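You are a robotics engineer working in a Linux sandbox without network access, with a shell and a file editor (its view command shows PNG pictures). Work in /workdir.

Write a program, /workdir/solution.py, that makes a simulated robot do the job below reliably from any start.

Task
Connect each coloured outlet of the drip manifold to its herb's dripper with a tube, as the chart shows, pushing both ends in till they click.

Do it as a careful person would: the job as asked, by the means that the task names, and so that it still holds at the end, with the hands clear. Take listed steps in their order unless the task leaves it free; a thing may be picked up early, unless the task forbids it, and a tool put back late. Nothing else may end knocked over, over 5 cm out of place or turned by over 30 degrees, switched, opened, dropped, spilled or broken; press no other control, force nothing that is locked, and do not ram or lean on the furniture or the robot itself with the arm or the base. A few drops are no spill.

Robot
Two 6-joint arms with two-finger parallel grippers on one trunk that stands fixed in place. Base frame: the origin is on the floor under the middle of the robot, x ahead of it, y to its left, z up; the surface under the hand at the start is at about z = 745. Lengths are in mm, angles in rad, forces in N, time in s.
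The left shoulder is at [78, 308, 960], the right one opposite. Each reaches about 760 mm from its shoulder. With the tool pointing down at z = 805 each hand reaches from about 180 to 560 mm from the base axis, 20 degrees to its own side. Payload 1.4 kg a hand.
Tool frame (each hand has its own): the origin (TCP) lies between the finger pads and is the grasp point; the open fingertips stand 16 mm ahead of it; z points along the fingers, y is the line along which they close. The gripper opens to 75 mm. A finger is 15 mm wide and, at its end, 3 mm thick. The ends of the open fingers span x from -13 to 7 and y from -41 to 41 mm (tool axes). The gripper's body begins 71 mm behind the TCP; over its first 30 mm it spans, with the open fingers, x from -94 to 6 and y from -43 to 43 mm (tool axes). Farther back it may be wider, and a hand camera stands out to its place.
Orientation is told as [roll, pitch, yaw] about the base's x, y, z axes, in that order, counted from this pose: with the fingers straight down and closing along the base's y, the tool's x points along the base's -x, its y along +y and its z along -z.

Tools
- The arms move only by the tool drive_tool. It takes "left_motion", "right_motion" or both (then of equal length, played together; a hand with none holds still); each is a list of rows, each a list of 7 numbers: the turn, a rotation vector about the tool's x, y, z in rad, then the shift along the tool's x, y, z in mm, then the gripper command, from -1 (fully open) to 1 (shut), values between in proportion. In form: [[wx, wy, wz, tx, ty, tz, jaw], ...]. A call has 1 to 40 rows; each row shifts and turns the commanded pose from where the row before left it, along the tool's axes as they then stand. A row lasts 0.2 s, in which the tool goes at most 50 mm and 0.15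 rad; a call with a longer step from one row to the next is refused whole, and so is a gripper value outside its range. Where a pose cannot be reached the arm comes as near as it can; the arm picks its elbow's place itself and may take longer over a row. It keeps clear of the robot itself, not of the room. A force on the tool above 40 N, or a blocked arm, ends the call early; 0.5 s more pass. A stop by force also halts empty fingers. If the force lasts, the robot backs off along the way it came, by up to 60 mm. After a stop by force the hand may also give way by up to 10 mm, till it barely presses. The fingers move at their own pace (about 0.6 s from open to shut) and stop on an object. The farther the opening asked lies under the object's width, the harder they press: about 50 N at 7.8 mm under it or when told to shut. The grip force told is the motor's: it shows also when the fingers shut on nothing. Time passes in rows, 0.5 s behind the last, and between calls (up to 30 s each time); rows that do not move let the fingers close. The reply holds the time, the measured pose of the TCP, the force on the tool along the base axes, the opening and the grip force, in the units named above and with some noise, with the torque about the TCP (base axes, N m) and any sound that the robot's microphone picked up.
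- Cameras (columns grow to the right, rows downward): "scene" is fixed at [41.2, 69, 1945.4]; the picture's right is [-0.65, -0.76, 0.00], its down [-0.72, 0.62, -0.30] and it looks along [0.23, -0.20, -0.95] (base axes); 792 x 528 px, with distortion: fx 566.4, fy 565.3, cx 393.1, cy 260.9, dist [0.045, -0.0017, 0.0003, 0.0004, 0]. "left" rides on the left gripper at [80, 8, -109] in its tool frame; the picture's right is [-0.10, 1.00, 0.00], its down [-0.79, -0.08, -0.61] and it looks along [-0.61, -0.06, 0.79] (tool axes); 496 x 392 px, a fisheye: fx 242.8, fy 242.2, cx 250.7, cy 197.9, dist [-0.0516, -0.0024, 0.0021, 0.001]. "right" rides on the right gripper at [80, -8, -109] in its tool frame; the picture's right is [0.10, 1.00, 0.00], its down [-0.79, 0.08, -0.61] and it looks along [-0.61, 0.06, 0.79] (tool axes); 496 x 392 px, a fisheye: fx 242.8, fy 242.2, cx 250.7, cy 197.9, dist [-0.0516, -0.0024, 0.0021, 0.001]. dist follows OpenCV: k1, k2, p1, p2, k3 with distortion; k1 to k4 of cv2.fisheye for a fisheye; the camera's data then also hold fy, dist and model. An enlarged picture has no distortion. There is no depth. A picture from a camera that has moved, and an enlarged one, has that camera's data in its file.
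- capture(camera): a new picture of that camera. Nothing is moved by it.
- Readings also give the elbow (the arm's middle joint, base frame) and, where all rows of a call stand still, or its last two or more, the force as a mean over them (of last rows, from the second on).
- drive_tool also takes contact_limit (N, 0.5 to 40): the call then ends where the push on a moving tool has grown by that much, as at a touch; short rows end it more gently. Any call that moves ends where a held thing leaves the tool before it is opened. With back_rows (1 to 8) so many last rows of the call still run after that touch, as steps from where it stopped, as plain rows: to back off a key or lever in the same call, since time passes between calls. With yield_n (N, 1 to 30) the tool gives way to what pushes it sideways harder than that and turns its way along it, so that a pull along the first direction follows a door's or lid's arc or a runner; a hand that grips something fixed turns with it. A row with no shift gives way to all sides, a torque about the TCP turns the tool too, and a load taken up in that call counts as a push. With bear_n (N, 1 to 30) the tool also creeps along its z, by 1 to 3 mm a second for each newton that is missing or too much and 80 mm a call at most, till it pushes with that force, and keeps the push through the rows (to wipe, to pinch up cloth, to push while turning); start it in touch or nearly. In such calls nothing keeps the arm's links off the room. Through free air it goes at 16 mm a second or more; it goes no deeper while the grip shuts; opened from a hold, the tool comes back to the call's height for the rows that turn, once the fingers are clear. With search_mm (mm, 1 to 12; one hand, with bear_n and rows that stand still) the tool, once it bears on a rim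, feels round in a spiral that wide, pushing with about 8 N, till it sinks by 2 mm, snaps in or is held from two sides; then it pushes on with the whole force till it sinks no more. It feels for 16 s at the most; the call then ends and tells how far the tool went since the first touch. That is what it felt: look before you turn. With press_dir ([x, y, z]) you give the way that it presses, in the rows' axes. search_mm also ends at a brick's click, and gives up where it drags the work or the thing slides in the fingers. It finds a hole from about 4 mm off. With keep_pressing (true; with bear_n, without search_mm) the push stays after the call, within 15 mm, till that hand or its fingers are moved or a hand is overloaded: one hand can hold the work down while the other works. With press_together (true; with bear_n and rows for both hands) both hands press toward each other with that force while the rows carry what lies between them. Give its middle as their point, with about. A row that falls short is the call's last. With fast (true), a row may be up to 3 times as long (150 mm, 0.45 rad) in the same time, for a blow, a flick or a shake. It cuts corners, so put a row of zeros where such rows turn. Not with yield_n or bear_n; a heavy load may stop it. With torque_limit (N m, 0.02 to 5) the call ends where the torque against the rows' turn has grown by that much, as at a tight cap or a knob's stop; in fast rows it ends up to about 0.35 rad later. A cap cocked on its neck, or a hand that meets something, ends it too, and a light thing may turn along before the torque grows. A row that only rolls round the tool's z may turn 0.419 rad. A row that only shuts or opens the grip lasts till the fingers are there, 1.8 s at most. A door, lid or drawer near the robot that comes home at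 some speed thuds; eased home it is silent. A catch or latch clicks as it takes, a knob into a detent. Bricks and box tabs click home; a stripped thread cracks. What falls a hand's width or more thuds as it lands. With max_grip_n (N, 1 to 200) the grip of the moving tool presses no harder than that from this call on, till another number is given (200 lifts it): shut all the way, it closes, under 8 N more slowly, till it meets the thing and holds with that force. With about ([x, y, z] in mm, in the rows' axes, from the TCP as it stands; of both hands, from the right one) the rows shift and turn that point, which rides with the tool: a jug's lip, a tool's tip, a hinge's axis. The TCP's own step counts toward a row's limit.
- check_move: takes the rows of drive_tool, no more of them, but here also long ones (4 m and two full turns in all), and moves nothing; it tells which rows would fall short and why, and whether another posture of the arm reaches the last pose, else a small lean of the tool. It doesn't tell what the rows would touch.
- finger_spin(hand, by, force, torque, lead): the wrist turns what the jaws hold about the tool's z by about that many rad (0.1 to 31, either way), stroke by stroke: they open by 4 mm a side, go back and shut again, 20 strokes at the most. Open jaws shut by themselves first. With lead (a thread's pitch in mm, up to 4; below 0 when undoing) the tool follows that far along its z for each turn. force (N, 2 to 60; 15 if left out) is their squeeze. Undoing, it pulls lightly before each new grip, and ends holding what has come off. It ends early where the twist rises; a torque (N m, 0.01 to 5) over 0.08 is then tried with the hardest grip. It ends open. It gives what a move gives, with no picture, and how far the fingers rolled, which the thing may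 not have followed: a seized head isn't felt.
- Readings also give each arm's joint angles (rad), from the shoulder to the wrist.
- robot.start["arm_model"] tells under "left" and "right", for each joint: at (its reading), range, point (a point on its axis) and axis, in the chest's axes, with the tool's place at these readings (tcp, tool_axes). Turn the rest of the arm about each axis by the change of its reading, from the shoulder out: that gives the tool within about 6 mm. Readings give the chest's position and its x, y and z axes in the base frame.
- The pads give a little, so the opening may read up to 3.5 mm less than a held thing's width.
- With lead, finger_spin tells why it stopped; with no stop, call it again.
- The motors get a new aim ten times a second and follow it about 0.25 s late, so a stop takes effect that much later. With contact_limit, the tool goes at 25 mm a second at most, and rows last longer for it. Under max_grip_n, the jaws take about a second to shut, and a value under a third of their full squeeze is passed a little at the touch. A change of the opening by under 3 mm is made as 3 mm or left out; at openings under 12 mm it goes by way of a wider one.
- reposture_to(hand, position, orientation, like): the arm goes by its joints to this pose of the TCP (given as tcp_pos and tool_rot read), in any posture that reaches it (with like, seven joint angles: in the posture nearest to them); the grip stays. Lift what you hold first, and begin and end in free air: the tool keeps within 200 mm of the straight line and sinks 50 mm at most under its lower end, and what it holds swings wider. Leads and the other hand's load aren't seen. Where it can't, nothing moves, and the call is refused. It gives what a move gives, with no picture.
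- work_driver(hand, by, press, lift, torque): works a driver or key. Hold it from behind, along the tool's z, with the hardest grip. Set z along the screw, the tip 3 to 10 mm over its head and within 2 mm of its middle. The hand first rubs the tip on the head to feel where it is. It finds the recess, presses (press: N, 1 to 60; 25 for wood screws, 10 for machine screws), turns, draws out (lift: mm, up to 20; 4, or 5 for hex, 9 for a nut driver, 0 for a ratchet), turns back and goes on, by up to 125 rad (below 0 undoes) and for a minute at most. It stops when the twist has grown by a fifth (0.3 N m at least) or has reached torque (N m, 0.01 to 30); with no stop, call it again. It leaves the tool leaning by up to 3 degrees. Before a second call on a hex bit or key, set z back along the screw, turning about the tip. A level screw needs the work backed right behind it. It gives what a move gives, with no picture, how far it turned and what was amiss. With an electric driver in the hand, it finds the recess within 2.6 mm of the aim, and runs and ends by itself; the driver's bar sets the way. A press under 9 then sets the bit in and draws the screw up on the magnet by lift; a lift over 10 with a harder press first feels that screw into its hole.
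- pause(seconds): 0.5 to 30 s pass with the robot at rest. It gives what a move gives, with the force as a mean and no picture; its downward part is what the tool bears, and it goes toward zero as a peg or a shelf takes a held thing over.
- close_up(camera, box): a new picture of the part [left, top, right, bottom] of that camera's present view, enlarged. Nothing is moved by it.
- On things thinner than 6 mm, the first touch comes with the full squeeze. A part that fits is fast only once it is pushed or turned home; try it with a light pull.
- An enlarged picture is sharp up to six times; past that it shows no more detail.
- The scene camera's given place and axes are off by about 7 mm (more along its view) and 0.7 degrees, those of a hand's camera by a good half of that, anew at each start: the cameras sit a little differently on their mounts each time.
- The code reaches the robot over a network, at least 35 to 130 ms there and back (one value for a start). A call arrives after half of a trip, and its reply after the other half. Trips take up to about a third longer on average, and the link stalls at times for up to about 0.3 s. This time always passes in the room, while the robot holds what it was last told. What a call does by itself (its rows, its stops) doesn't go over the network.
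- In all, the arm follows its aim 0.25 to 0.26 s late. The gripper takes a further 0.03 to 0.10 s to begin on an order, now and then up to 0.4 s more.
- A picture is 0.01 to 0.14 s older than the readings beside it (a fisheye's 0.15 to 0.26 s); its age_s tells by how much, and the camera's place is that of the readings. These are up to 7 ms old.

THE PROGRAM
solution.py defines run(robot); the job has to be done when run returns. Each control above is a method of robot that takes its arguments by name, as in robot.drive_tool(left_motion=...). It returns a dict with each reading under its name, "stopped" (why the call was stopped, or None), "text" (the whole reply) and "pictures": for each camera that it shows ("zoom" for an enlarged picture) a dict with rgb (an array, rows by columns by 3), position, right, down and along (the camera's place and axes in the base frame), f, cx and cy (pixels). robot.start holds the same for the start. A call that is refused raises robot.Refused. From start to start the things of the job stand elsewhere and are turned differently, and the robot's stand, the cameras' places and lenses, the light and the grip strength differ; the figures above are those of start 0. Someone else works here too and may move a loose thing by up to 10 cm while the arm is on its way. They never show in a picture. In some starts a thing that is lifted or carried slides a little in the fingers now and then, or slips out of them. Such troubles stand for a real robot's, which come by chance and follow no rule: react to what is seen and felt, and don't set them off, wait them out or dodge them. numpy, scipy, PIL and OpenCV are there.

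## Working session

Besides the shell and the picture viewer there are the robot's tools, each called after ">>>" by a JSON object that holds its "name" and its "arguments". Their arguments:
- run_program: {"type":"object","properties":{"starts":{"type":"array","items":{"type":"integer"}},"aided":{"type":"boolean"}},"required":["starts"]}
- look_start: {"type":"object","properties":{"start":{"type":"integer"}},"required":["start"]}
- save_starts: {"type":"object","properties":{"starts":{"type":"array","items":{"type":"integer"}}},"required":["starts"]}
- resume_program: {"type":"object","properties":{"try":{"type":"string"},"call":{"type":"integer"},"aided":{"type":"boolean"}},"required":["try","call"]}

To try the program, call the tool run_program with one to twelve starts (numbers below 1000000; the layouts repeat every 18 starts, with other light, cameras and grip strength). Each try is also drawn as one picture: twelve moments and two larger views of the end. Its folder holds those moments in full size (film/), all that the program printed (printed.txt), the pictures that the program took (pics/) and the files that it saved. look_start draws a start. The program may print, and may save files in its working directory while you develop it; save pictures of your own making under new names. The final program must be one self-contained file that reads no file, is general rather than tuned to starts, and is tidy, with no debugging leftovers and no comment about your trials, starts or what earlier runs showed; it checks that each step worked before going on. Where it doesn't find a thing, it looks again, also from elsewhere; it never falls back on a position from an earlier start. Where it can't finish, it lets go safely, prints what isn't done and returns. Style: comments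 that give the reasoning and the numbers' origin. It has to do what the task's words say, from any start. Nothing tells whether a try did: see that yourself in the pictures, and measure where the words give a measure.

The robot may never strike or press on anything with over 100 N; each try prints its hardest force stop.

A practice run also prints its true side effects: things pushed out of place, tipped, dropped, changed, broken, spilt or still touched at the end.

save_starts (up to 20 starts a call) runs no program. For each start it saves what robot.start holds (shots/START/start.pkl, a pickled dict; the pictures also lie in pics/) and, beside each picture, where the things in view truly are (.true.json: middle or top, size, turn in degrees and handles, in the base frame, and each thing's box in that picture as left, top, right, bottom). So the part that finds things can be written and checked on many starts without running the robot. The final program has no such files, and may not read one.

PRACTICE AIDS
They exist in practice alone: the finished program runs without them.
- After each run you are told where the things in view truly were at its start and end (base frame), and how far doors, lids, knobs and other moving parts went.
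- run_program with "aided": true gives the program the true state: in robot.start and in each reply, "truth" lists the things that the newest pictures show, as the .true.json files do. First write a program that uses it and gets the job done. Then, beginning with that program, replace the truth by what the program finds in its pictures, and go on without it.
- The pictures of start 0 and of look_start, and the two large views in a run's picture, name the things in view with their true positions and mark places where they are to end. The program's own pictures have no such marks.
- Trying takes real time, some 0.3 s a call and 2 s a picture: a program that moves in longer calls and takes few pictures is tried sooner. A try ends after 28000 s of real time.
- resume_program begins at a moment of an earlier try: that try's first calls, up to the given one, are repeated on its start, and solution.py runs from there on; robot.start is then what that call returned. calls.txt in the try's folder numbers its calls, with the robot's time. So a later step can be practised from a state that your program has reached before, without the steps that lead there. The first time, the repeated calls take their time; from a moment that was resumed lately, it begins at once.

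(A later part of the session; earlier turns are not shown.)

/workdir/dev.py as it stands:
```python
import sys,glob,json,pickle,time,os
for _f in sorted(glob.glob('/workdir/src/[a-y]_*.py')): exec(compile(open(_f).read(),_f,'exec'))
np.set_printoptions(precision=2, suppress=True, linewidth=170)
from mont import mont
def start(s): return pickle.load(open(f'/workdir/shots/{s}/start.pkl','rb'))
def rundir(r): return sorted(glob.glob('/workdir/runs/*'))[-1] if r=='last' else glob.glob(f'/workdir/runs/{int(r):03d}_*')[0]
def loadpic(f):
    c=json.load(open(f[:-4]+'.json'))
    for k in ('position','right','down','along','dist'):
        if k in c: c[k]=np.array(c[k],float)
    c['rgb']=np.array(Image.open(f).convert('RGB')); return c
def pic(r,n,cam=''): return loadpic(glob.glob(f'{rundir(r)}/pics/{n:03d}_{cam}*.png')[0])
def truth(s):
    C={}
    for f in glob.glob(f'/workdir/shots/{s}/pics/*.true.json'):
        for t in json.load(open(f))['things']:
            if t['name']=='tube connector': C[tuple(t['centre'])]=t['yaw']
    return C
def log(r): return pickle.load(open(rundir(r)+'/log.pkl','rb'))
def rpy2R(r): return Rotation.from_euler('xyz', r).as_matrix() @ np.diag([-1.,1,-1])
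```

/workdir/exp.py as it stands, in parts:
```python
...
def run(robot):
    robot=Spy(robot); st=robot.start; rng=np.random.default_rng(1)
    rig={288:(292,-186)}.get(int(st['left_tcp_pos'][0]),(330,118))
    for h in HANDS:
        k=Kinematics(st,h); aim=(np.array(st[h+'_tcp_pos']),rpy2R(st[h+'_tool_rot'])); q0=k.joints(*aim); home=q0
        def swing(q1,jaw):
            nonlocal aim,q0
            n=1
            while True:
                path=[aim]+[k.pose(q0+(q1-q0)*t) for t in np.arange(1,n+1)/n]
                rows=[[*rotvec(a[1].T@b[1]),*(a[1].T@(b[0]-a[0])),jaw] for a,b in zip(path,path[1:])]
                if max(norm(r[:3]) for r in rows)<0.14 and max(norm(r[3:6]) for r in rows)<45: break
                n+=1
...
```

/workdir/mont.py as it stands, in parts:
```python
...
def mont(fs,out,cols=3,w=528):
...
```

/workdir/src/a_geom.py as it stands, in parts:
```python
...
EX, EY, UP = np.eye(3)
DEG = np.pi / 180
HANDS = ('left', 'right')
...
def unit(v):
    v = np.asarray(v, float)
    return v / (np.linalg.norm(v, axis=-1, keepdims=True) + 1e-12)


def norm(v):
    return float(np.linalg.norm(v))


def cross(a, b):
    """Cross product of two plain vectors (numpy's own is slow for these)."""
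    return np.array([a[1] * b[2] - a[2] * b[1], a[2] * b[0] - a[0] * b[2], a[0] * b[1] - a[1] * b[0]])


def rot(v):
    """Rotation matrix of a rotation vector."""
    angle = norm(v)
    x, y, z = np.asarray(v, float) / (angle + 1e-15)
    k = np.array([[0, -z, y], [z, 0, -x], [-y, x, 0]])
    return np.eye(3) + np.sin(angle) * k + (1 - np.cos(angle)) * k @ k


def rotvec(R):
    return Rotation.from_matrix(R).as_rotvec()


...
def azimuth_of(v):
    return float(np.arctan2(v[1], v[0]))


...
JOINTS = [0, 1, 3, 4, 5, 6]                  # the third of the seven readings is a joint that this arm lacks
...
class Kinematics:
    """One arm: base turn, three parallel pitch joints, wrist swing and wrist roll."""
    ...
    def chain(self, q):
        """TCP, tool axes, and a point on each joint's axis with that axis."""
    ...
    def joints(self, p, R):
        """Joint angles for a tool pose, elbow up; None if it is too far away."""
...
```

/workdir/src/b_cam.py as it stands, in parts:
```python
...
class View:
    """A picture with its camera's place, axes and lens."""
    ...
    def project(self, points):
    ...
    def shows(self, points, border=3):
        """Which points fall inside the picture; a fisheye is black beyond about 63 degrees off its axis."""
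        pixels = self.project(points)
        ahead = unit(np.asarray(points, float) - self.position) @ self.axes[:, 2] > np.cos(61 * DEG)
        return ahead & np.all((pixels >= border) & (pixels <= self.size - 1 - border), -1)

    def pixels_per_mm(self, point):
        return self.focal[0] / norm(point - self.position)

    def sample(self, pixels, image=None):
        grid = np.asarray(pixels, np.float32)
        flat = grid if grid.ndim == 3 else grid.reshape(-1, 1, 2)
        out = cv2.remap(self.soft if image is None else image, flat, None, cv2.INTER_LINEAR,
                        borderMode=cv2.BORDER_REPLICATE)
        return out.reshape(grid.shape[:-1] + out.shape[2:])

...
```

>>> {"name": "run_program", "arguments": {"starts": [0,13]}}

```text
start 0: the program ran to its end; ended at 162 s after 130 calls; force stops 0; side effects: none; picture: runs/013_start0/film.png
truly, at the start (base frame, mm): drip tube middle [465.0, 140.0, 749.0]; tube connector middle [311.0, 96.0, 752.0], turned -74.0 degrees; tube connector middle [619.0, 182.0, 752.0], turned -75.0 degrees; drip tube middle [449.0, -487.0, 749.0]; tube connector middle [289.0, -492.0, 752.0], turned -88.0 degrees; tube connector middle [609.0, -481.0, 752.0], turned -88.0 degrees; drip tube middle [371.0, 148.0, 749.0]; tube connector middle [212.0, 133.0, 752.0], turned -85.0 degrees; tube connector middle [528.0, 179.0, 752.0], turned -77.0 degrees; drip tube middle [449.0, -537.0, 749.0]; tube connector middle [290.0, -554.0, 752.0], turned -84.0 degrees; tube connector middle [609.0, -520.0, 752.0], turned -84.0 degrees; drip tube middle [478.0, 215.0, 749.0]; tube connector middle [318.0, 202.0, 752.0], turned -85.0 degrees; tube connector middle [637.0, 227.0, 752.0], turned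 -85.0 degrees; drip tube middle [446.0, -629.0, 749.0]
truly, at the end (base frame, mm): drip tube middle [465.0, 140.0, 749.0]; tube connector middle [311.0, 96.0, 752.0], turned -74.0 degrees; tube connector middle [619.0, 182.0, 752.0], turned -75.0 degrees; drip tube middle [449.0, -487.0, 749.0]; tube connector middle [289.0, -492.0, 752.0], turned -88.0 degrees; tube connector middle [609.0, -481.0, 752.0], turned -88.0 degrees; drip tube middle [371.0, 148.0, 749.0]; tube connector middle [212.0, 133.0, 752.0], turned -85.0 degrees; tube connector middle [528.0, 179.0, 752.0], turned -77.0 degrees; drip tube middle [449.0, -537.0, 749.0]; tube connector middle [290.0, -554.0, 752.0], turned -84.0 degrees; tube connector middle [609.0, -520.0, 752.0], turned -84.0 degrees; drip tube middle [478.0, 215.0, 749.0]; tube connector middle [318.0, 202.0, 752.0], turned -85.0 degrees; tube connector middle [637.0, 227.0, 752.0], turned -85.0 degrees; drip tube middle [446.0, -629.0, 749.0]

start 13: the program ran to its end; ended at 137 s after 130 calls; force stops 0; side effects: none; picture: runs/013_start13/film.png
truly, at the start (base frame, mm): drip tube middle [430.0, 398.0, 749.0]; tube connector middle [274.0, 366.0, 752.0], turned -82.0 degrees; drip tube middle [504.0, -215.0, 749.0]; tube connector middle [344.0, -223.0, 752.0], turned -87.0 degrees; tube connector middle [664.0, -208.0, 752.0], turned -87.0 degrees; drip tube middle [470.0, 422.0, 751.0]; tube connector middle [318.0, 471.0, 752.0], turned -99.0 degrees; tube connector middle [610.0, 348.0, 752.0], turned -127.0 degrees; drip tube middle [482.0, -265.0, 749.0]; tube connector middle [322.0, -269.0, 752.0], turned -88.0 degrees; tube connector middle [642.0, -261.0, 752.0], turned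 -88.0 degrees; drip tube middle [543.0, 489.0, 749.0]; tube connector middle [384.0, 508.0, 752.0], turned -97.0 degrees; tube connector middle [702.0, 468.0, 752.0], turned -97.0 degrees; drip tube middle [452.0, -345.0, 749.0]; tube connector middle [292.0, -342.0, 752.0], turned -91.0 degrees
truly, at the end (base frame, mm): drip tube middle [430.0, 398.0, 749.0]; tube connector middle [274.0, 366.0, 752.0], turned -82.0 degrees; drip tube middle [504.0, -215.0, 749.0]; tube connector middle [344.0, -223.0, 752.0], turned -87.0 degrees; tube connector middle [664.0, -208.0, 752.0], turned -87.0 degrees; drip tube middle [470.0, 422.0, 751.0]; tube connector middle [318.0, 471.0, 752.0], turned -99.0 degrees; tube connector middle [610.0, 348.0, 752.0], turned -127.0 degrees; drip tube middle [482.0, -265.0, 749.0]; tube connector middle [322.0, -269.0, 752.0], turned -88.0 degrees; tube connector middle [642.0, -261.0, 752.0], turned -88.0 degrees; drip tube middle [543.0, 489.0, 749.0]; tube connector middle [384.0, 508.0, 752.0], turned -97.0 degrees; tube connector middle [702.0, 468.0, 752.0], turned -97.0 degrees; drip tube middle [452.0, -345.0, 749.0]; tube connector middle [292.0, -342.0, 752.0], turned -91.0 degrees
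stopped None ['left hand out of reach, approached as far as the arm can']
stopped None ['left hand out of reach, approached as far as the arm can']
stopped None ['left hand out of reach, approached as far as the arm can']
stopped None ['left hand out of reach, approached as far as the arm can']
stopped None ['left hand out of reach, approached as far as the arm can']
stopped None ['left hand out of reach, approached as far as the arm can']
stopped None ['left hand out of reach, approached as far as the arm can']
stopped None ['left hand out of reach, approached as far as the arm can']
stopped None ['left hand out of reach, approached as far as the arm can']
stopped None ['left hand out of reach, approached as far as the arm can']
stopped None ['left hand out of reach, approached as far as the arm can']
stopped None ['left hand out of reach, approached as far as the arm can']
stopped None ['left hand out of reach, approached as far as the arm can']
```

```bash
cd /workdir; sed -i "s#^def rundir(r).*#def rundir(r):\n    if r=='last': return sorted(glob.glob('/workdir/runs/*'))[-1]\n    r=str(r); a,_,b=r.partition(':'); return sorted(glob.glob(f'/workdir/runs/{int(a):03d}_start{b or chr(42)}'))[0]#" dev.py; python - <<'E'
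exec(open('dev.py').read())
L=log('13:13'); k=Kinematics(L[0][2],'left')
for i,(n,a,r) in enumerate(L):
    for x in r:
        if 'reach' in x:
            q=np.array(r['left_joint angles'])[JOINTS]; p,R,pts,_=k.chain(q); print(i,r[x][:150] if isinstance(r[x],str) else r[x],q,p,pts[2],pts[3])
ims=[r['pictures'][a['camera']]['rgb'] for n,a,r in log('13:0') if n=='capture']
mont(ims[16:28],'v/a.png',4,400)
E
```

```text
13 row 5 (row 5: the arm would meet the other arm; short by 3.0 mm and 0.0 rad) [ 0.59  0.16  1.91  0.81  1.53 -0.13] [330.11 118.13 911.7 ] [ 111.52  265.42 1220.69] [ 313.63  129.51 1155.1 ]
29 row 6 (row 6: the arm would meet the other arm; short by 5.0 mm and 0.052 rad) [ 0.58  0.12  1.84  0.97  1.58 -0.23] [324.62 140.3  940.95] [ 102.99  271.96 1222.2 ] [ 311.78  135.47 1184.75]
30 row 1 (row 1: the arm would meet the other arm; short by 10.0 mm and 0.122 rad) [ 0.58  0.12  1.84  0.97  1.58 -0.24] [324.65 140.38 940.38] [ 103.43  271.68 1222.14] [ 312.16  135.22 1184.19]
32 row 1 (row 1: the arm would meet the other arm; short by 11.0 mm and 0.122 rad) [ 0.58  0.12  1.84  0.97  1.58 -0.24] [324.65 140.38 940.38] [ 103.43  271.68 1222.14] [ 312.16  135.22 1184.19]
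37 row 3 (row 3: the arm would meet the other arm; short by 8.0 mm and 0.105 rad) [0.54 0.34 1.68 1.12 1.62 1.21] [333.97  97.02 914.84] [ 152.95  244.49 1208.81] [ 364.76  117.81 1156.71]
38 row 1 (row 1: the arm would meet the other arm; short by 9.0 mm and 0.122 rad) [0.54 0.34 1.68 1.13 1.62 1.21] [333.73  97.16 914.47] [ 153.38  244.23 1208.63] [ 365.14  117.58 1156.29]
40 row 1 (row 1: the arm would meet the other arm; short by 9.0 mm and 0.122 rad) [0.54 0.34 1.68 1.13 1.62 1.21] [333.73  97.16 914.47] [ 153.38  244.23 1208.63] [ 365.14  117.58 1156.29]
49 row 4 (row 4: the arm would meet the other arm; short by 34.0 mm and 0.087 rad) [ 0.59  0.2   1.87  0.85  1.29 -0.88] [335.31  99.08 910.36] [ 119.71  259.92 1218.89] [ 321.93  123.93 1153.79]
50 row 1 (row 1: the arm would meet the other arm; short by 35.0 mm and 0.035 rad) [ 0.59  0.2   1.88  0.84  1.29 -0.88] [336.67  97.55 909.9 ] [ 119.71  259.92 1218.89] [ 321.77  124.04 1153.06]
52 row 1 (row 1: the arm would meet the other arm; short by 37.0 mm and 0.087 rad) [ 0.59  0.2   1.88  0.84  1.29 -0.88] [336.47  97.68 909.87] [ 119.71  259.92 1218.89] [ 321.77  124.04 1153.06]
57 row 11 (row 11: the arm would meet the other arm; short by 12.0 mm and 0.105 rad) [ 0.56  0.24  1.69  0.97  1.43 -0.17] [348.9  101.76 944.97] [ 129.83  256.59 1216.6 ] [ 342.55  124.11 1187.89]
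58 row 1 (row 1: the arm would meet the other arm; short by 17.0 mm and 0.122 rad) [ 0.56  0.24  1.68  0.97  1.43 -0.18] [349.39 101.5  945.51] [ 129.83  256.59 1216.6 ] [ 342.6   124.08 1188.4 ]
60 row 1 (row 1: the arm would meet the other arm; short by 17.0 mm and 0.122 rad) [ 0.56  0.24  1.68  0.97  1.43 -0.18] [349.39 101.5  945.51] [ 129.83  256.59 1216.6 ] [ 342.6   124.08 1188.4 ]
```

View /workdir/v/a.png

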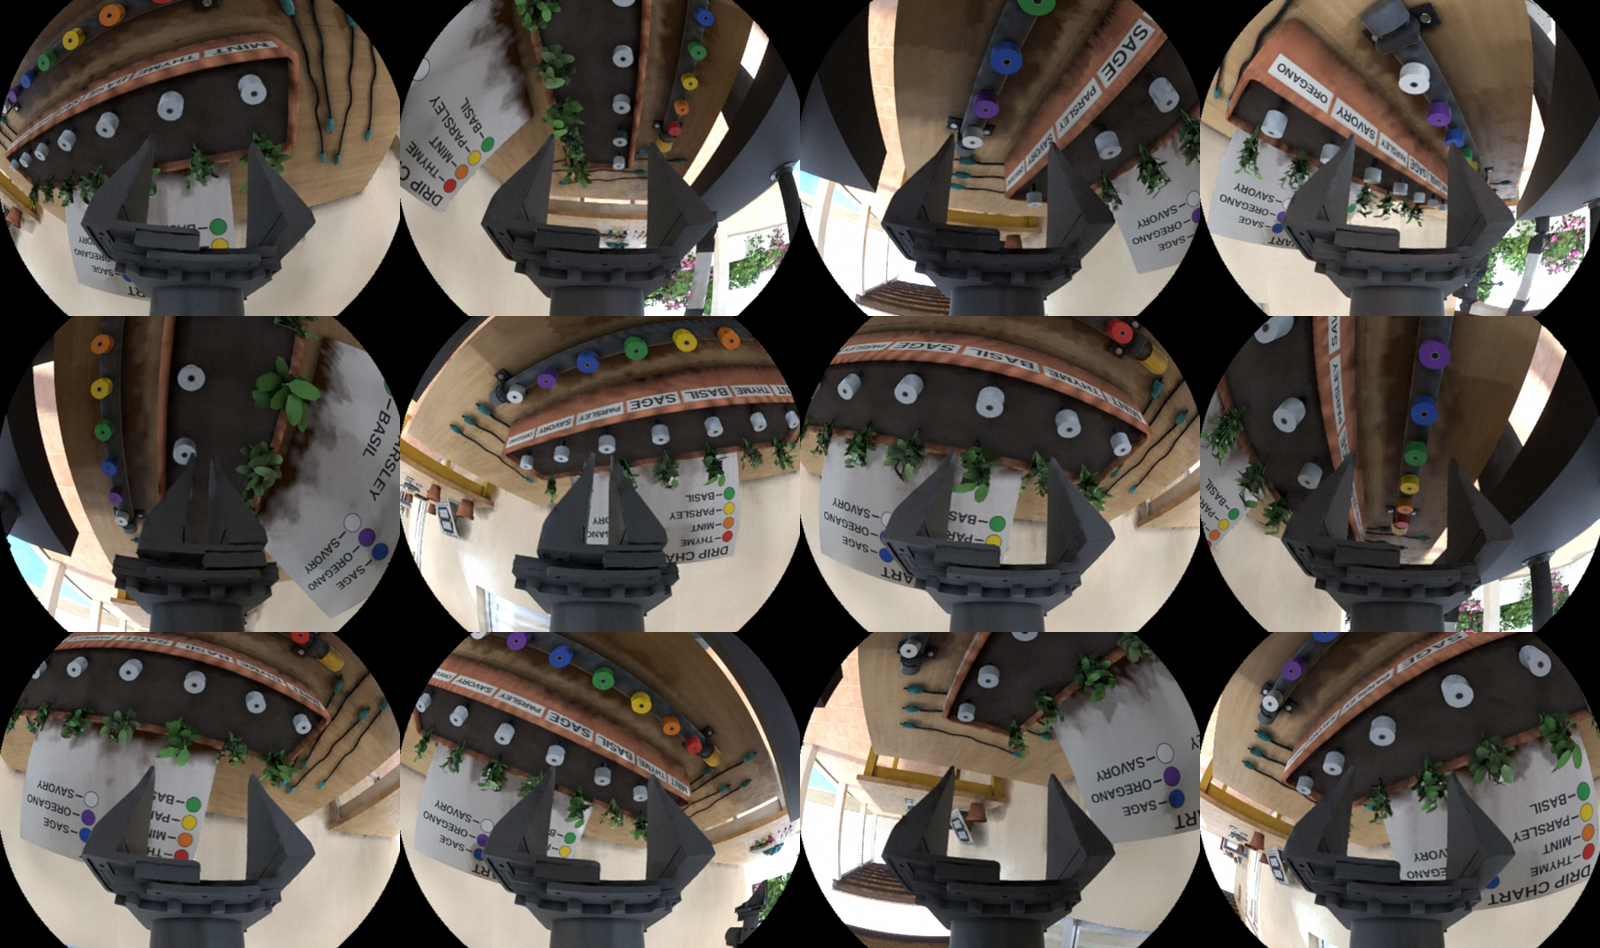

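```bash
cd /workdir; cat > src/c_fit.py <<'E'


# ---------------------------------------------------------------- fitting known shapes to edges

class Pose:
    """A rigid placement: world = R @ own + t."""

    def __init__(self, t, R=np.eye(3)):
        self.t, self.R = np.array(t, float), np.array(R, float)

    def __call__(self, points):
        return np.asarray(points, float) @ self.R.T + self.t

    def __matmul__(self, other):
        return Pose(self(other.t), self.R @ other.R)

    def inverse(self):
        return Pose(-self.R.T @ self.t, self.R.T)

    def nudged(self, step, pivot):
        """Shifted by step[:3] and turned by step[3:] about the pivot."""
        Q = rot(step[3:])
        return Pose(pivot + Q @ (self.t - pivot) + step[:3], Q @ self.R)

    @property
    def z(self):
        return self.R[:, 2]


def pixel_rates(view, points, pivot):
    """Pixels moved by each point for each of the six parts of a nudge: shape (points, 2, 6)."""
    pixels = view.project(points)
    moves = [e + 0 * points for e in np.eye(3)] + [np.cross(e, points - pivot) for e in np.eye(3)]
    sizes = [1e-2] * 3 + [1e-4] * 3
    return np.stack([(view.project(points + s * m) - pixels) / s for s, m in zip(sizes, moves)], -1)


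def edge_normals(view, points, tangents):
    pixels = view.project(points)
    along = unit(view.project(points + 0.05 * tangents) - pixels)
    return pixels, np.stack([along[:, 1], -along[:, 0]], 1)


def find_edges(view, pixels, normals, reach, gate=None):
    """The best colour step along each normal within reach: its offset in pixels and a weight from 0 to 1."""
    step = 0.5 if reach < 4 else 1.
    d = np.arange(-np.ceil(reach / step) - 4, np.ceil(reach / step) + 5) * step
    line = pixels[:, None] + d[None, :, None] * normals[:, None]
    side = np.stack([-normals[:, 1], normals[:, 0]], 1)[:, None]
    colours = (view.sample(line - side) + view.sample(line) + view.sample(line + side)) / 3
    before, after = colours[:, 3:-5], colours[:, 5:-3]
    contrast = np.linalg.norm(after - before, axis=2) / step / (np.linalg.norm(after + before, axis=2) / 2 + 40)
    d = d[4:-4]
    score = np.sqrt(contrast) * np.exp(-0.5 * (d / reach) ** 2)
    if gate is not None:
        score = score * gate(colours[:, :-8], colours[:, 8:])
    score[:, 1:-1] *= (contrast[:, 1:-1] >= contrast[:, :-2]) & (contrast[:, 1:-1] > contrast[:, 2:])
    i, k = score[:, 1:-1].argmax(1) + 1, np.arange(len(pixels))
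    a, b, c = contrast[k, i - 1], contrast[k, i], contrast[k, i + 1]
    offset = d[i] + step * np.clip(0.5 * (a - c) / (a - 2 * b + c - 1e-9), -0.5, 0.5)
    return offset, np.clip((score[k, i] - 0.12) / 0.15, 0, 1)


def fit_edges(views, outline, pose, pivot, firmness, reaches, anchor=None):
    """Nudges pose till the shape's edges lie on the pictures' edges.

    outline(view, pose) gives points, tangents, weights and a colour gate; firmness is the 6 x 6 information with
    which the pose is tied to anchor. Returns the pose, the share of edge points that fit, and the information gained.
    """
    anchor = anchor or pose
    for reach in reaches:
        rates, offsets, weights, full = [], [], [], 1e-9
        for view in views:
            points, tangents, weight, gate = outline(view, pose)
            seen = view.shows(points) & (weight > 0)
            if seen.any():
                pixels, normals = edge_normals(view, points[seen], tangents[seen])
                offset, strength = find_edges(view, pixels, normals, reach, gate)
                rates.append(np.einsum('ni,nij->nj', normals, pixel_rates(view, points[seen], pivot)))
                offsets.append(offset)
                weights.append(strength * weight[seen])
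                full += weight[seen].sum()
        if not rates:
            return pose, 0., np.zeros((6, 6))
        rates, offsets, weights = (np.concatenate(x) for x in (rates, offsets, weights))
        back = anchor @ pose.inverse()
        pull = firmness @ np.r_[back(pivot) - pivot, rotvec(back.R)]
        step = np.zeros(6)
        for scale in np.maximum(reach / np.array([1, 2, 3, 4]), 0.5):
            trust = weights / (1 + ((offsets - rates @ step) / scale) ** 2) ** 1.5
            gained = (rates.T * trust) @ rates
            step = np.linalg.solve(firmness + gained, pull + (rates.T * trust) @ offsets)
        pose = pose.nudged(step, pivot)
    close = np.abs(offsets - rates @ step) < max(0.8, reach / 2.5)
    return pose, float((weights * close).sum() / full), gained


def spread(shift, turn):
    """Information of a pose that is known to shift (mm) and turn (degrees), each one number or three."""
    return np.diag(1 / np.r_[np.ones(3) * shift, np.ones(3) * np.multiply(turn, DEG)] ** 2)
E
cat > src/d_rig.py <<'E'


# ---------------------------------------------------------------- manifold and planter

# Sizes of the parts, measured in pictures from the hand cameras. The rig's own frame has its origin on the table
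# under the middle outlet and x toward the planter.
COUNT = 7
OUTLET_PITCH, OUTLET_TOP = 56., 52.
DRIPPER_PITCH, DRIPPER_TOP, DRIPPER_BACK = 75., 90., 107.
SOCKET_RADIUS, SOCKET_HEIGHT = 11.9, 14.
SOCKETS = np.array([[0, OUTLET_PITCH * (3 - i), OUTLET_TOP] for i in range(COUNT)] +
                   [[DRIPPER_BACK, DRIPPER_PITCH * (3 - i), DRIPPER_TOP] for i in range(COUNT)])


def socket_edges(eye, top, n):
    """Points and tangents on the visible edges of an upright socket, all in the rig's frame, and their weights."""
    toward = eye - top
    facing = azimuth_of(toward)
    graze = np.arccos(min(1., SOCKET_RADIUS / np.hypot(toward[0], toward[1])))
    angles = np.r_[(np.arange(n) + 0.5) * 2 * np.pi / n - np.pi, np.linspace(-0.85, 0.85, n // 3) * graze]
    drop = np.r_[np.zeros(n), np.full(n // 3, SOCKET_HEIGHT)]
    weight = np.r_[np.where(np.abs(angles[:n]) < graze, 0.6, 1.), np.full(n // 3, float(graze > 0.5))]
    sides = max(1, n // 10)
    angles = np.r_[angles, [graze] * sides, [-graze] * sides]
    drop = np.r_[drop, np.tile((np.arange(sides) + 0.5) / sides * SOCKET_HEIGHT, 2)]
    weight = np.r_[weight, np.full(2 * sides, float(graze > 0.8))]
    out = np.stack([np.cos(facing + angles), np.sin(facing + angles), 0 * angles], 1)
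    tangents = np.cross(UP, out)
    tangents[-2 * sides:] = UP
    return top + SOCKET_RADIUS * out - drop[:, None] * UP, tangents, weight


def rig_outline(which, hidden=None):
    def outline(view, pose):
        eye = pose.inverse()(view.position)
        parts = [socket_edges(eye, SOCKETS[i], int(np.clip(20 * view.pixels_per_mm(pose(SOCKETS[i])), 12, 70)))
                 for i in which]
        points, tangents, weights = (np.concatenate(x) for x in zip(*parts))
        points = pose(points)
        return points, tangents @ pose.R.T, weights * ~hidden(view, points) if hidden else weights, None
    return outline


def socket_matches(view, slopes, pose, index, reach):
    """Shifts in the picture, up to reach pixels, at which a socket's outline lies on edges, with their merits."""
    points, tangents, weights = socket_edges(pose.inverse()(view.position), SOCKETS[index], 24)
    pixels, normals = edge_normals(view, pose(points), tangents @ pose.R.T)
    size = 2 * reach + 1
    total = np.zeros((size, size), np.float32)
    for pixel, normal, weight in zip(pixels, normals, weights):
        direction = int(round(azimuth_of(normal) / np.pi * len(slopes))) % len(slopes)
        total += weight * cv2.getRectSubPix(slopes[direction], (size, size), tuple(map(float, pixel)))
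    total /= weights.sum()
    rows, columns = np.nonzero((total >= cv2.dilate(total, np.ones((5, 5)))) & (total > 0.3))
    best = np.argsort(-total[rows, columns])[:6]
    return [(np.array([columns[k] - reach, rows[k] - reach], float), float(total[rows[k], columns[k]])) for k in best]


def edge_slopes(view):
    """For eight directions, how clearly each pixel lies on an edge across that direction (0 to 1)."""
    image = np.log(view.soft + 25)
    dx, dy = cv2.Sobel(image, cv2.CV_32F, 1, 0) / 8, cv2.Sobel(image, cv2.CV_32F, 0, 1) / 8
    whole = np.sqrt((dx ** 2 + dy ** 2).sum(2)) + 1e-6
    slopes = []
    for angle in np.arange(8) * np.pi / 8:
        part = np.linalg.norm(float(np.cos(angle)) * dx + float(np.sin(angle)) * dy, axis=2)
        slopes.append(cv2.GaussianBlur((part / whole) ** 4 * whole / (whole + 0.04), (0, 0), 0.7))
    return slopes


def locate_rig(view, guess, shift, turn, hidden=None):
    """The rig's pose in a hand camera's picture, from a guess good to shift (mm) and turn (degrees about the camera).

    The sockets are matched one after the other, each match narrowing where the next may lie; the best chains are
    kept. Returns the pose, the matched sockets and the information gained, or None with fewer than four matches.
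    """
    tops = guess(SOCKETS)
    usable = view.shows(tops, 0) & (unit(view.position - tops) @ guess.z > 0.15)
    if hidden:
        usable &= ~hidden(view, tops)
    rates = pixel_rates(view, tops, view.position)
    slopes = edge_slopes(view)
    prior = np.linalg.inv(spread(shift, turn))
    chains = [(0., np.zeros(6), prior, [])]
    for i in sorted(np.flatnonzero(usable), key=lambda i: norm(tops[i] - view.position)):
        J = rates[i]
        reach = int(np.clip(2.8 * np.sqrt(np.diag(J @ prior @ J.T).max()) + 2, 4, 60))
        matches = socket_matches(view, slopes, guess, i, reach)
        grown = list(chains)
        for merit, mean, cover, used in chains:
            doubt = J @ cover @ J.T + np.eye(2) * (0.8 + 0.04 * norm(J @ mean)) ** 2
            inverse = np.linalg.inv(doubt)
            gain = cover @ J.T @ inverse
            for offset, quality in matches:
                miss = offset - J @ mean
                worth = 22 * (quality - 0.25) - 0.5 * miss @ inverse @ miss - 0.5 * np.log(np.linalg.det(doubt))
                if worth > -2:
                    grown.append((merit + worth, mean + gain @ miss, cover - gain @ J @ cover, used + [i]))
        chains = sorted(grown, key=lambda chain: -chain[0])[:40]
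    _, mean, _, used = chains[0]
    if len(used) < 4:
        return None
    pose, _, gained = fit_edges([view], rig_outline(used, hidden), guess.nudged(mean, view.position), view.position,
                                spread(shift, turn), (3, 2, 1.5), guess)
    return pose, used, gained
E
cat >> dev.py <<'E'
def draw(v, things, s=2):
    im = cv2.resize(v.rgb, None, fx=s, fy=s, interpolation=cv2.INTER_CUBIC)
    for X, col in things:
        for u in v.project(X).reshape(-1,2):
            if np.all(np.abs(u)<3000): cv2.circle(im, (int(round((u[0] + .5) * s * 4 - 2)), int(round((u[1] + .5) * s * 4 - 2))), 4, col, -1, cv2.LINE_AA, 2)
    return im
E
cat > t1.py <<'E'
exec(open('dev.py').read())
out=[];ims=[]
for run,c in (('13:0',(292,-186)),('13:13',(330,118))):
    L=log(run); g=Pose([*c,745])
    for n,a,r in L:
        if 'left_tcp_pos' in r: last=r
        if n!='capture': continue
        h=a['camera']; v=View(r['pictures'][h]); t0=time.time(); res=locate_rig(v,g,12,3.5)
        if res is None: print(run,h,None); ims.append(draw(v,[(g(SOCKETS),(255,0,0))])); continue
        P,used,G=res; _,q,_=fit_edges([v],rig_outline(used),P,v.position,spread(12,4),(1.5,))
        print(run,h,len(used),round(q,2),P.inverse()(v.position)-g.inverse()(v.position),rotvec(P.R.T)/DEG,round(time.time()-t0,2))
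        out.append((run,h,v,last,P,used)); ims.append(draw(v,[(g(SOCKETS),(255,0,0)),(rig_outline(used)(v,P)[0],(0,255,0))]))
pickle.dump([(a,b,v.__dict__,l,(P.t,P.R),u) for a,b,v,l,P,u in out],open('v/cal.pkl','wb'))
mont(ims[16:22],'v/a.png',3,560)
E
python t1.py
```

```text
13:0 left 8 0.63 [30.   18.78 -4.28] [ 3.77  3.48 -1.45] 0.08
13:0 left 12 0.72 [37.25 19.71  2.33] [ 3.97  4.55 -2.31] 0.1
13:0 left 10 0.66 [32.78 21.78  6.65] [ 4.45  5.67 -1.4 ] 0.08
13:0 left 11 0.61 [34.7  19.89  0.53] [ 3.26  5.76 -2.5 ] 0.09
13:0 left None
13:0 left 10 0.76 [34.48 23.36  1.4 ] [ 4.11  5.16 -2.29] 0.08
13:0 left None
13:0 left 10 0.61 [41.17 17.77 -2.32] [ 3.46  4.93 -2.15] 0.09
13:0 left 10 0.65 [33.27 17.71 -2.05] [ 3.88  4.59 -1.61] 0.08
13:0 left 13 0.66 [38.6  19.67  1.62] [ 3.98  4.87 -2.19] 0.09
13:0 left 5 0.49 [ 6.88  5.   -2.  ] [ 5.49 -0.95  4.84] 0.08
13:0 left 12 0.66 [35.38 19.84  1.19] [ 3.76  5.02 -2.31] 0.09
13:0 left 11 0.63 [36.52 19.37  2.5 ] [ 3.92  5.34 -1.86] 0.09
13:0 left 5 0.9 [19.42 15.72 -1.35] [ 3.15 -1.07 -1.69] 0.08
13:0 left 8 0.74 [36.67 19.81 -4.68] [ 4.04  3.9  -1.39] 0.07
13:0 left 8 0.7 [ 29.07  16.72 -13.43] [ 3.21  4.78 -1.17] 0.08
13:0 right 12 0.56 [17.98 20.75 -1.78] [-0.07  2.38  1.46] 0.09
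13:0 right 10 0.83 [27.2  12.12 -5.22] [0.21 1.55 1.  ] 0.08
13:0 right 5 0.69 [16.23 18.94  0.46] [-1.72  1.91  1.01] 0.06
13:0 right 7 0.56 [22.37  6.82  9.36] [-1.08  3.9   1.68] 0.08
13:0 right 8 0.82 [16.78 21.59 -4.87] [-1.6   0.91  1.42] 0.07
13:0 right 12 0.62 [21.12 16.75  8.1 ] [-0.68  2.1   0.91] 0.09
13:0 right 6 0.73 [13.1  16.54 -2.91] [-0.45  0.04  0.74] 0.06
13:0 right 8 0.71 [25.34 13.26  3.08] [0.09 2.59 1.21] 0.08
13:0 right 7 0.77 [13.63 16.58 -3.82] [-0.46 -0.56  0.78] 0.07
13:0 right 13 0.65 [23.87 14.06  8.  ] [-0.07  1.78  0.69] 0.09
13:0 right None
13:0 right 7 0.74 [14.73 15.83 -1.7 ] [-0.91  1.41  1.14] 0.06
13:0 right 13 0.76 [28.86  9.17 -6.73] [-0.28  2.75  1.16] 0.09
13:0 right 11 0.68 [22.87 22.89  5.29] [0.02 2.49 1.5 ] 0.09
13:0 right 13 0.6 [19.6  13.29  8.66] [-0.74  2.31  1.06] 0.1
13:0 right 6 0.72 [16.19 15.47  9.72] [-0.8   3.11  1.1 ] 0.07
13:13 left 8 0.71 [ 5.38 23.57  1.78] [-0.46  6.43  0.24] 0.09
13:13 left 12 0.71 [14.29 17.73  8.26] [-1.54  5.84 -0.25] 0.09
13:13 left 9 0.75 [ 7.09 18.9   6.51] [-1.63  5.7   0.16] 0.08
13:13 left 9 0.65 [ 8.36 21.57  8.56] [-0.48  6.45  0.6 ] 0.09
13:13 left 14 0.71 [15.22 18.56  7.01] [-1.96  5.    0.15] 0.09
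13:13 left 8 0.67 [ 9.06 21.99  1.95] [-1.36  6.53  0.77] 0.08
13:13 left 7 0.78 [ 7.07 23.46 -3.22] [-1.17  5.67  0.6 ] 0.07
13:13 left 11 0.67 [ 8.12 22.54  2.17] [-0.88  4.37  1.06] 0.09
13:13 left 9 0.62 [13.79 15.93  7.21] [-0.28  6.01  0.23] 0.08
13:13 left 11 0.59 [15.34 15.98  4.11] [-0.15  4.39  0.71] 0.09
13:13 left 9 0.6 [ 9.19 20.69  5.46] [-1.14  5.74  0.82] 0.09
13:13 left 6 0.57 [ 8.68 21.4   1.98] [-0.9   6.43  0.87] 0.09
13:13 left 9 0.7 [12.42 26.36 -6.5 ] [-1.08  5.79  0.35] 0.08
13:13 left 8 0.67 [14.46 17.12 10.66] [-1.31  6.03  0.37] 0.08
13:13 left 11 0.62 [ 8.77 22.66  1.1 ] [-0.33  4.53  1.43] 0.08
13:13 left 7 0.6 [13.83 16.93  7.65] [-1.45  5.45  0.67] 0.07
13:13 right 13 0.59 [ 5.58 16.16  4.29] [-0.67  3.82 -2.11] 0.09
13:13 right 11 0.63 [ 8.42 19.98  9.42] [-1.03  4.01 -1.85] 0.1
13:13 right 11 0.55 [ 7.11 12.2   7.39] [-1.09  5.87 -1.52] 0.09
13:13 right 8 0.6 [17.56 21.65  0.96] [-2.27  3.79 -1.68] 0.09
13:13 right 7 0.75 [ 9.39 19.85 11.31] [-0.18  2.9  -1.22] 0.08
13:13 right 8 0.69 [13.34 22.26  7.23] [-1.19  2.73 -1.67] 0.08
13:13 right 10 0.54 [ 5.92 14.31  2.6 ] [-0.74  4.57 -2.3 ] 0.1
13:13 right 9 0.56 [ 3.37 17.45 -1.15] [-1.07  4.07 -2.28] 0.09
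13:13 right 12 0.73 [ 8.21 20.6   9.26] [-0.7   3.63 -1.8 ] 0.1
13:13 right 10 0.6 [16.05 23.56  3.61] [-1.7   2.04 -2.05] 0.08
13:13 right 9 0.56 [ 7.67 21.56  7.07] [-0.93  3.1  -1.85] 0.09
13:13 right None
13:13 right 11 0.54 [11.85 18.79  5.34] [-0.79  3.88 -1.66] 0.09
13:13 right 7 0.68 [ 5.16 15.64  7.89] [-0.53  4.81 -1.71] 0.08
13:13 right 6 0.59 [ 2.15 17.46  4.28] [-0.16  1.64 -2.5 ] 0.09
13:13 right 14 0.68 [14.29 21.17  8.33] [-0.47  3.04 -1.69] 0.1
```

View /workdir/v/a.png

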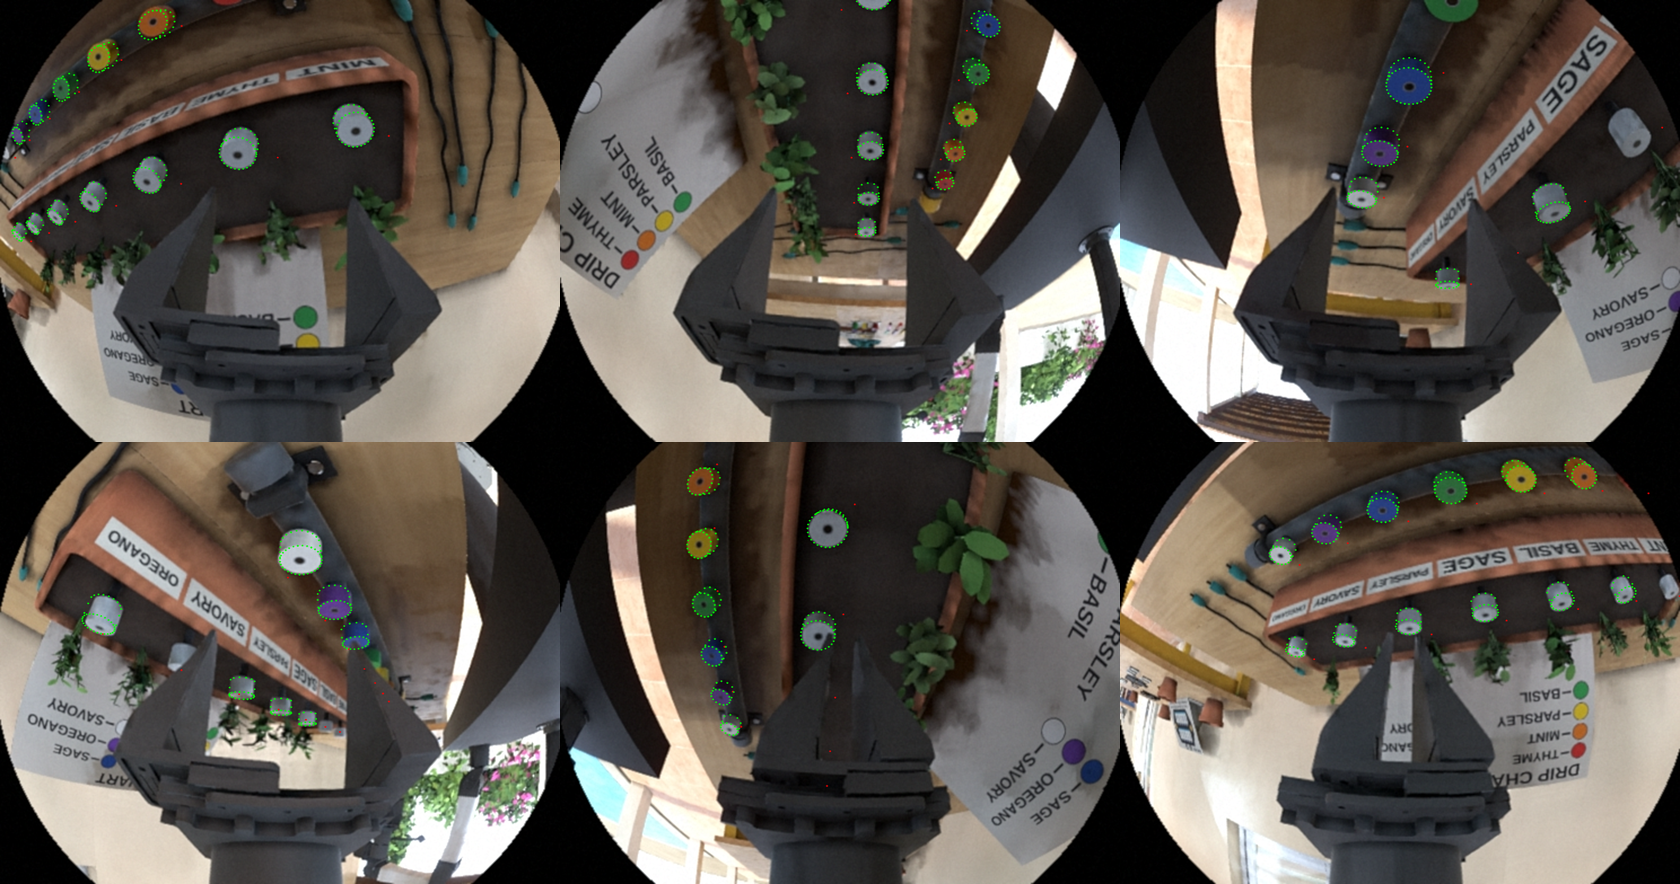

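```bash
cd /workdir; cat > t2.py <<'E'
exec(open('dev.py').read())
def load():
    D=[]
    for run,h,vd,last,P,used in pickle.load(open('v/cal.pkl','rb')):
        v=View.__new__(View); v.__dict__=vd; D.append([run,h,v,last,Pose(*P),used])
    return D
D=[d for d in load() if len(d[5])>=7]
names='dpitch dback dtop dy dyaw oR dR oH dH'.split()
def pts(s,eye,used):
    global SOCKET_RADIUS,SOCKET_HEIGHT
    o=[]
    for i in used:
        if i<7: top=np.array([0,56*(3-i),52.]); SOCKET_RADIUS,SOCKET_HEIGHT=s[5],s[7]
        else: y=s[0]*(10-i); top=np.array([s[1]-y*s[4]*DEG,y+s[3],s[2]]); SOCKET_RADIUS,SOCKET_HEIGHT=s[6],s[8]
        o.append(socket_edges(eye,top,30))
    return [np.concatenate(x) for x in zip(*o)]
for run in ('13:0','13:13'):
  s=np.array([75,107,90,0,0,11.9,11.9,14,17.])
  for it in range(8):
    A=np.eye(9)*1e-3; b=np.zeros(9); keep=[]; rs=[]
    for d in D:
        if d[0]!=run: continue
        _,h,v,last,P,used=d; eye=P.inverse()(v.position); x,t,w=pts(s,eye,used); X=P(x); ok=v.shows(X)&(w>0)
        u,n=edge_normals(v,X,t@P.R.T); off,st=find_edges(v,u,n,3 if it<3 else 1.5); w=w*ok*st/(1+(off/(1 if it<3 else 0.5))**2)**1.5
        Jp=np.einsum('ni,nij->nj',n,pixel_rates(v,X,v.position))
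        Js=np.stack([((v.project(P(pts(s+0.01*e,eye,used)[0]))-u)*n).sum(1)/0.01 for e in np.eye(9)],1)
        Hi=np.linalg.inv((Jp.T*w)@Jp); B=(Jp.T*w)@Js; g=(Jp.T*w)@off
        A+=(Js.T*w)@Js-B.T@Hi@B; b+=(Js.T*w)@off-B.T@Hi@g; keep.append((d,Hi,B,g)); rs.append(np.sqrt((w*off**2).sum()/w.sum()))
    ds=np.linalg.solve(A,b)*1.3; s=s+ds
    for d,Hi,B,g in keep: d[4]=d[4].nudged(Hi@(g-B@ds),d[2].position)
    if it in(3,7): print(run,dict(zip(names,np.round(s,2).tolist())),np.mean(rs).round(3))
E
python t2.py
```

```text
13:0 {'dpitch': 74.08, 'dback': 104.9, 'dtop': 100.24, 'dy': -0.03, 'dyaw': -0.04, 'oR': 12.27, 'dR': 11.52, 'oH': 13.9, 'dH': 16.57} 0.23
13:0 {'dpitch': 74.09, 'dback': 104.89, 'dtop': 100.27, 'dy': -0.03, 'dyaw': -0.04, 'oR': 12.27, 'dR': 11.52, 'oH': 13.91, 'dH': 16.58} 0.228
13:13 {'dpitch': 74.05, 'dback': 105.05, 'dtop': 99.82, 'dy': 0.02, 'dyaw': -0.02, 'oR': 12.32, 'dR': 11.53, 'oH': 13.94, 'dH': 16.59} 0.231
13:13 {'dpitch': 74.05, 'dback': 105.01, 'dtop': 99.94, 'dy': 0.02, 'dyaw': -0.02, 'oR': 12.32, 'dR': 11.52, 'oH': 13.96, 'dH': 16.61} 0.229
```

```bash
cd /workdir; python - <<'E'
s=open('src/d_rig.py').read()
s=s.replace("DRIPPER_PITCH, DRIPPER_TOP, DRIPPER_BACK = 75., 90., 107.\nSOCKET_RADIUS, SOCKET_HEIGHT = 11.9, 14.\n","DRIPPER_PITCH, DRIPPER_TOP, DRIPPER_BACK = 74., 100., 105.\nSOCKET_SIZES = [(12.3, 14.)] * COUNT + [(11.5, 16.6)] * COUNT      # radius and height\n")
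s=s.replace("def socket_edges(eye, top, n):","def socket_edges(eye, index, n):").replace("    toward = eye - top\n","    top, (radius, height) = SOCKETS[index], SOCKET_SIZES[index]\n    toward = eye - top\n").replace("SOCKET_RADIUS","radius").replace("SOCKET_HEIGHT","height")
s=s.replace("socket_edges(eye, SOCKETS[i], int(","socket_edges(eye, i, int(").replace("(view.position), SOCKETS[index], 24)","(view.position), index, 24)")
open('src/d_rig.py','w').write(s)
E
sed -i 's/(292,-186)/(278,-200)/; s/(330,118)/(325,100)/' t1.py; python t1.py | awk '{print $1,$2,$3,$4}' | tr '\n' ';'
cat > t3.py <<'E'
exec(open('dev.py').read())
from scipy.optimize import least_squares
def load():
    D=[]
    for run,h,vd,last,P,used in pickle.load(open('v/cal.pkl','rb')):
        v=View.__new__(View); v.__dict__=vd; D.append([run,h,v,last,Pose(*P),used])
    return D
D=[d for d in load() if len(d[5])>=7]
K={h:Kinematics(start(0),h) for h in HANDS}
def torques(k,q):
    p,R,pts,ax=k.chain(q); com=p+R@[-35,0,-115]
    masses=[(1,(pts[1]+pts[2])/2,1.4),(2,(pts[2]+pts[3])/2,1.0),(3,(pts[3]+pts[4])/2,0.4),(4,pts[4],0.4),(5,com,0.7)]
    return np.array([sum(ax[j]@cross(c-pts[j],-UP*m*9.81e-3) for b,c,m in masses if b>=j) for j in range(6)])
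for run in ('13:0','13:13'):
  S=[d for d in D if d[0]==run]; rows=[]
  for _,h,v,last,P,used in S:
    Tt=Pose(last[h+'_tcp_pos'],rpy2R(last[h+'_tool_rot'])); q=K[h].joints(Tt.t,Tt.R); C=Pose(v.position,v.axes)
    rows.append((HANDS.index(h),q,Tt.inverse()@C,P.inverse()@C,torques(K[h],q)))
  for mode in (0,1,2):
    def res(x):
        o=[]
        for a,q,M,Cr,tau in rows:
            y=x[5+24*a:29+24*a]; dq=y[:6]*DEG+(mode>0)*y[12:18]*DEG*tau+(mode>1)*y[18:24]*DEG*np.tanh(tau/0.05)
            C=Pose(*K[HANDS[a]].pose(q+dq))@M.nudged(np.r_[y[6:9],y[9:12]*DEG],M.t)
            T=Pose(x[:3],rot(UP*x[3]*DEG))@Pose(Cr.t*x[4],Cr.R)
            o.append(np.r_[C.t-T.t,rotvec(C.R@T.R.T)/DEG*3])
        pr=np.tile([3]*6+[4]*3+[.5]*3+[2]*6+[1]*6,2)
        return np.r_[np.ravel(o),x[5:]/pr]
    x=least_squares(res,np.r_[300,0,745,0,1,np.zeros(48)],loss='soft_l1').x; r=res(x)[:-48].reshape(-1,6)/[1,1,1,3,3,3]
    print(run,mode,'rig',x[:4],round(x[4],4),'rms',r.std(0),'max',np.abs(r).max(0))
    for a in (0,1): y=x[5+24*a:29+24*a]; print('    off',y[:6],'mount',y[6:12],*(['comp',y[12:18]] if mode else []),*(['play',y[18:]] if mode>1 else []))
  print(np.array([r[4] for r in rows]).mean(0),np.array([r[4] for r in rows]).std(0))
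E
python t3.py
```

```text
13:0 left 7 0.85;13:0 left 12 0.9;13:0 left 10 0.85;13:0 left 11 0.92;13:0 left None ;13:0 left 10 0.95;13:0 left None ;13:0 left 10 0.9;13:0 left 10 0.87;13:0 left 13 0.91;13:0 left 4 0.85;13:0 left 12 0.88;13:0 left 10 0.9;13:0 left 7 0.89;13:0 left 9 0.91;13:0 left 9 0.89;13:0 right 11 0.93;13:0 right 9 0.92;13:0 right 6 0.92;13:0 right 7 0.85;13:0 right 8 0.94;13:0 right 12 0.94;13:0 right 6 0.92;13:0 right 8 0.94;13:0 right 6 0.9;13:0 right 11 0.92;13:0 right None ;13:0 right 7 0.94;13:0 right 13 0.92;13:0 right 11 0.9;13:0 right 14 0.91;13:0 right 6 0.94;13:13 left 8 0.9;13:13 left 13 0.88;13:13 left 8 0.9;13:13 left 9 0.92;13:13 left 14 0.92;13:13 left 8 0.88;13:13 left 9 0.9;13:13 left 12 0.91;13:13 left 8 0.9;13:13 left 12 0.87;13:13 left 9 0.92;13:13 left 6 0.89;13:13 left 9 0.87;13:13 left 8 0.94;13:13 left 11 0.91;13:13 left 5 0.93;13:13 right 13 0.92;13:13 right 10 0.91;13:13 right 10 0.83;13:13 right 8 0.91;13:13 right 7 0.88;13:13 right 8 0.94;13:13 right 10 0.9;13:13 right 8 0.88;13:13 right 12 0.91;13:13 right 10 0.91;13:13 right 10 0.82;13:13 right 4 0.92;13:13 right 11 0.84;13:13 right 8 0.9;13:13 right 7 0.8;13:13 right 14 0.92;13:0 0 rig [ 284.27 -194.25  742.72    1.76] 1.0018 rms [0.81 0.59 0.74 0.18 0.15 0.14] max [1.91 1.48 1.82 0.39 0.46 0.35]
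    off [-1.27  1.16 -0.19  2.22  1.64 -1.69] mount [-2.07 -1.25  0.23 -0.19  0.23  0.07]
    off [ 2.24  0.41  0.05 -2.24  1.15 -0.78] mount [ 2.35 -0.74 -5.   -0.28 -0.45 -0.01]
13:0 1 rig [ 283.89 -194.26  743.37    1.72] 1.0011 rms [0.78 0.53 0.71 0.16 0.1  0.14] max [1.81 1.06 1.69 0.32 0.27 0.36]
    off [-1.22  0.94 -0.73  2.31  1.56 -1.7 ] mount [-2.04 -1.14  1.   -0.29  0.22  0.07] comp [ 0.    0.01  0.08  0.42 -0.02  0.  ]
    off [ 2.26 -0.02  0.36 -2.26  1.19 -0.72] mount [ 2.25 -0.72 -4.89 -0.29 -0.43 -0.01] comp [-0.    0.04 -0.06  0.88 -1.64 -0.  ]
13:0 2 rig [ 283.84 -194.18  743.52    1.71] 1.0007 rms [0.78 0.51 0.71 0.16 0.08 0.14] max [1.79 1.05 1.72 0.32 0.22 0.36]
    off [-1.22  0.84 -0.69  2.3   1.55 -1.7 ] mount [-2.08 -1.14  0.97 -0.29  0.21  0.07] comp [-0.    0.01  0.09  0.4  -0.03  0.  ] play [-0.    0.09 -0.07  0.02  0.    0.  ]
    off [ 2.28 -0.01  0.26 -2.35  1.19 -0.71] mount [ 2.13 -0.76 -5.04 -0.25 -0.44 -0.  ] comp [-0.    0.04 -0.03  0.41 -1.37 -0.  ] play [-0.   -0.    0.03  0.18 -0.03 -0.01]
[ 0.    8.14  4.98  0.24  0.01 -0.  ] [0.   2.71 0.31 0.2  0.05 0.  ]
13:13 0 rig [329.7   98.91 740.32   0.12] 1.0072 rms [0.89 0.87 1.18 0.29 0.25 0.25] max [2.42 3.43 2.66 1.03 0.93 0.65]
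    off [-0.66  0.43  0.33  0.07 -1.17  0.2 ] mount [ 3.7  -1.39 -2.04  0.05 -0.03  0.04]
    off [ 0.19  0.38  0.52 -0.11  1.95  1.78] mount [ 1.44  0.54 -5.96 -0.45 -0.27  0.02]
13:13 1 rig [328.57  97.64 743.    -0.13] 1.0074 rms [0.76 0.85 0.89 0.22 0.25 0.25] max [2.12 3.64 2.14 0.9  0.92 0.67]
    off [-0.35 -0.31 -0.39  0.31 -1.23  0.26] mount [ 3.33 -1.19 -3.21 -0.   -0.02  0.03] comp [-0.    0.09  0.12  0.55  0.7   0.02]
    off [ 0.18 -2.36  2.52  0.23  1.93  1.99] mount [ 2.01  0.65 -5.3  -0.37 -0.27  0.02] comp [ 0.    0.21 -0.36  0.44 -0.48  0.01]
13:13 2 rig [328.43  97.65 742.95  -0.1 ] 1.0072 rms [0.75 0.83 0.9  0.22 0.24 0.25] max [2.08 3.57 2.13 0.93 0.94 0.67]
    off [-0.32 -0.3  -0.23  0.18 -1.33  0.3 ] mount [ 3.29 -0.99 -3.13 -0.08 -0.05  0.03] comp [0.   0.09 0.11 0.37 0.12 0.01] play [ 0.   -0.03 -0.03  0.22  0.2   0.05]
    off [ 0.19 -2.19  2.38  0.19  1.94  1.98] mount [ 1.99  0.64 -5.36 -0.38 -0.26  0.02] comp [-0.    0.22 -0.37  0.29 -0.06  0.01] play [ 0.   -0.2   0.21  0.06 -0.07  0.04]
[ 0.    7.97  4.85  0.2   0.01 -0.  ] [0.   2.2  0.3  0.18 0.05 0.  ]
```

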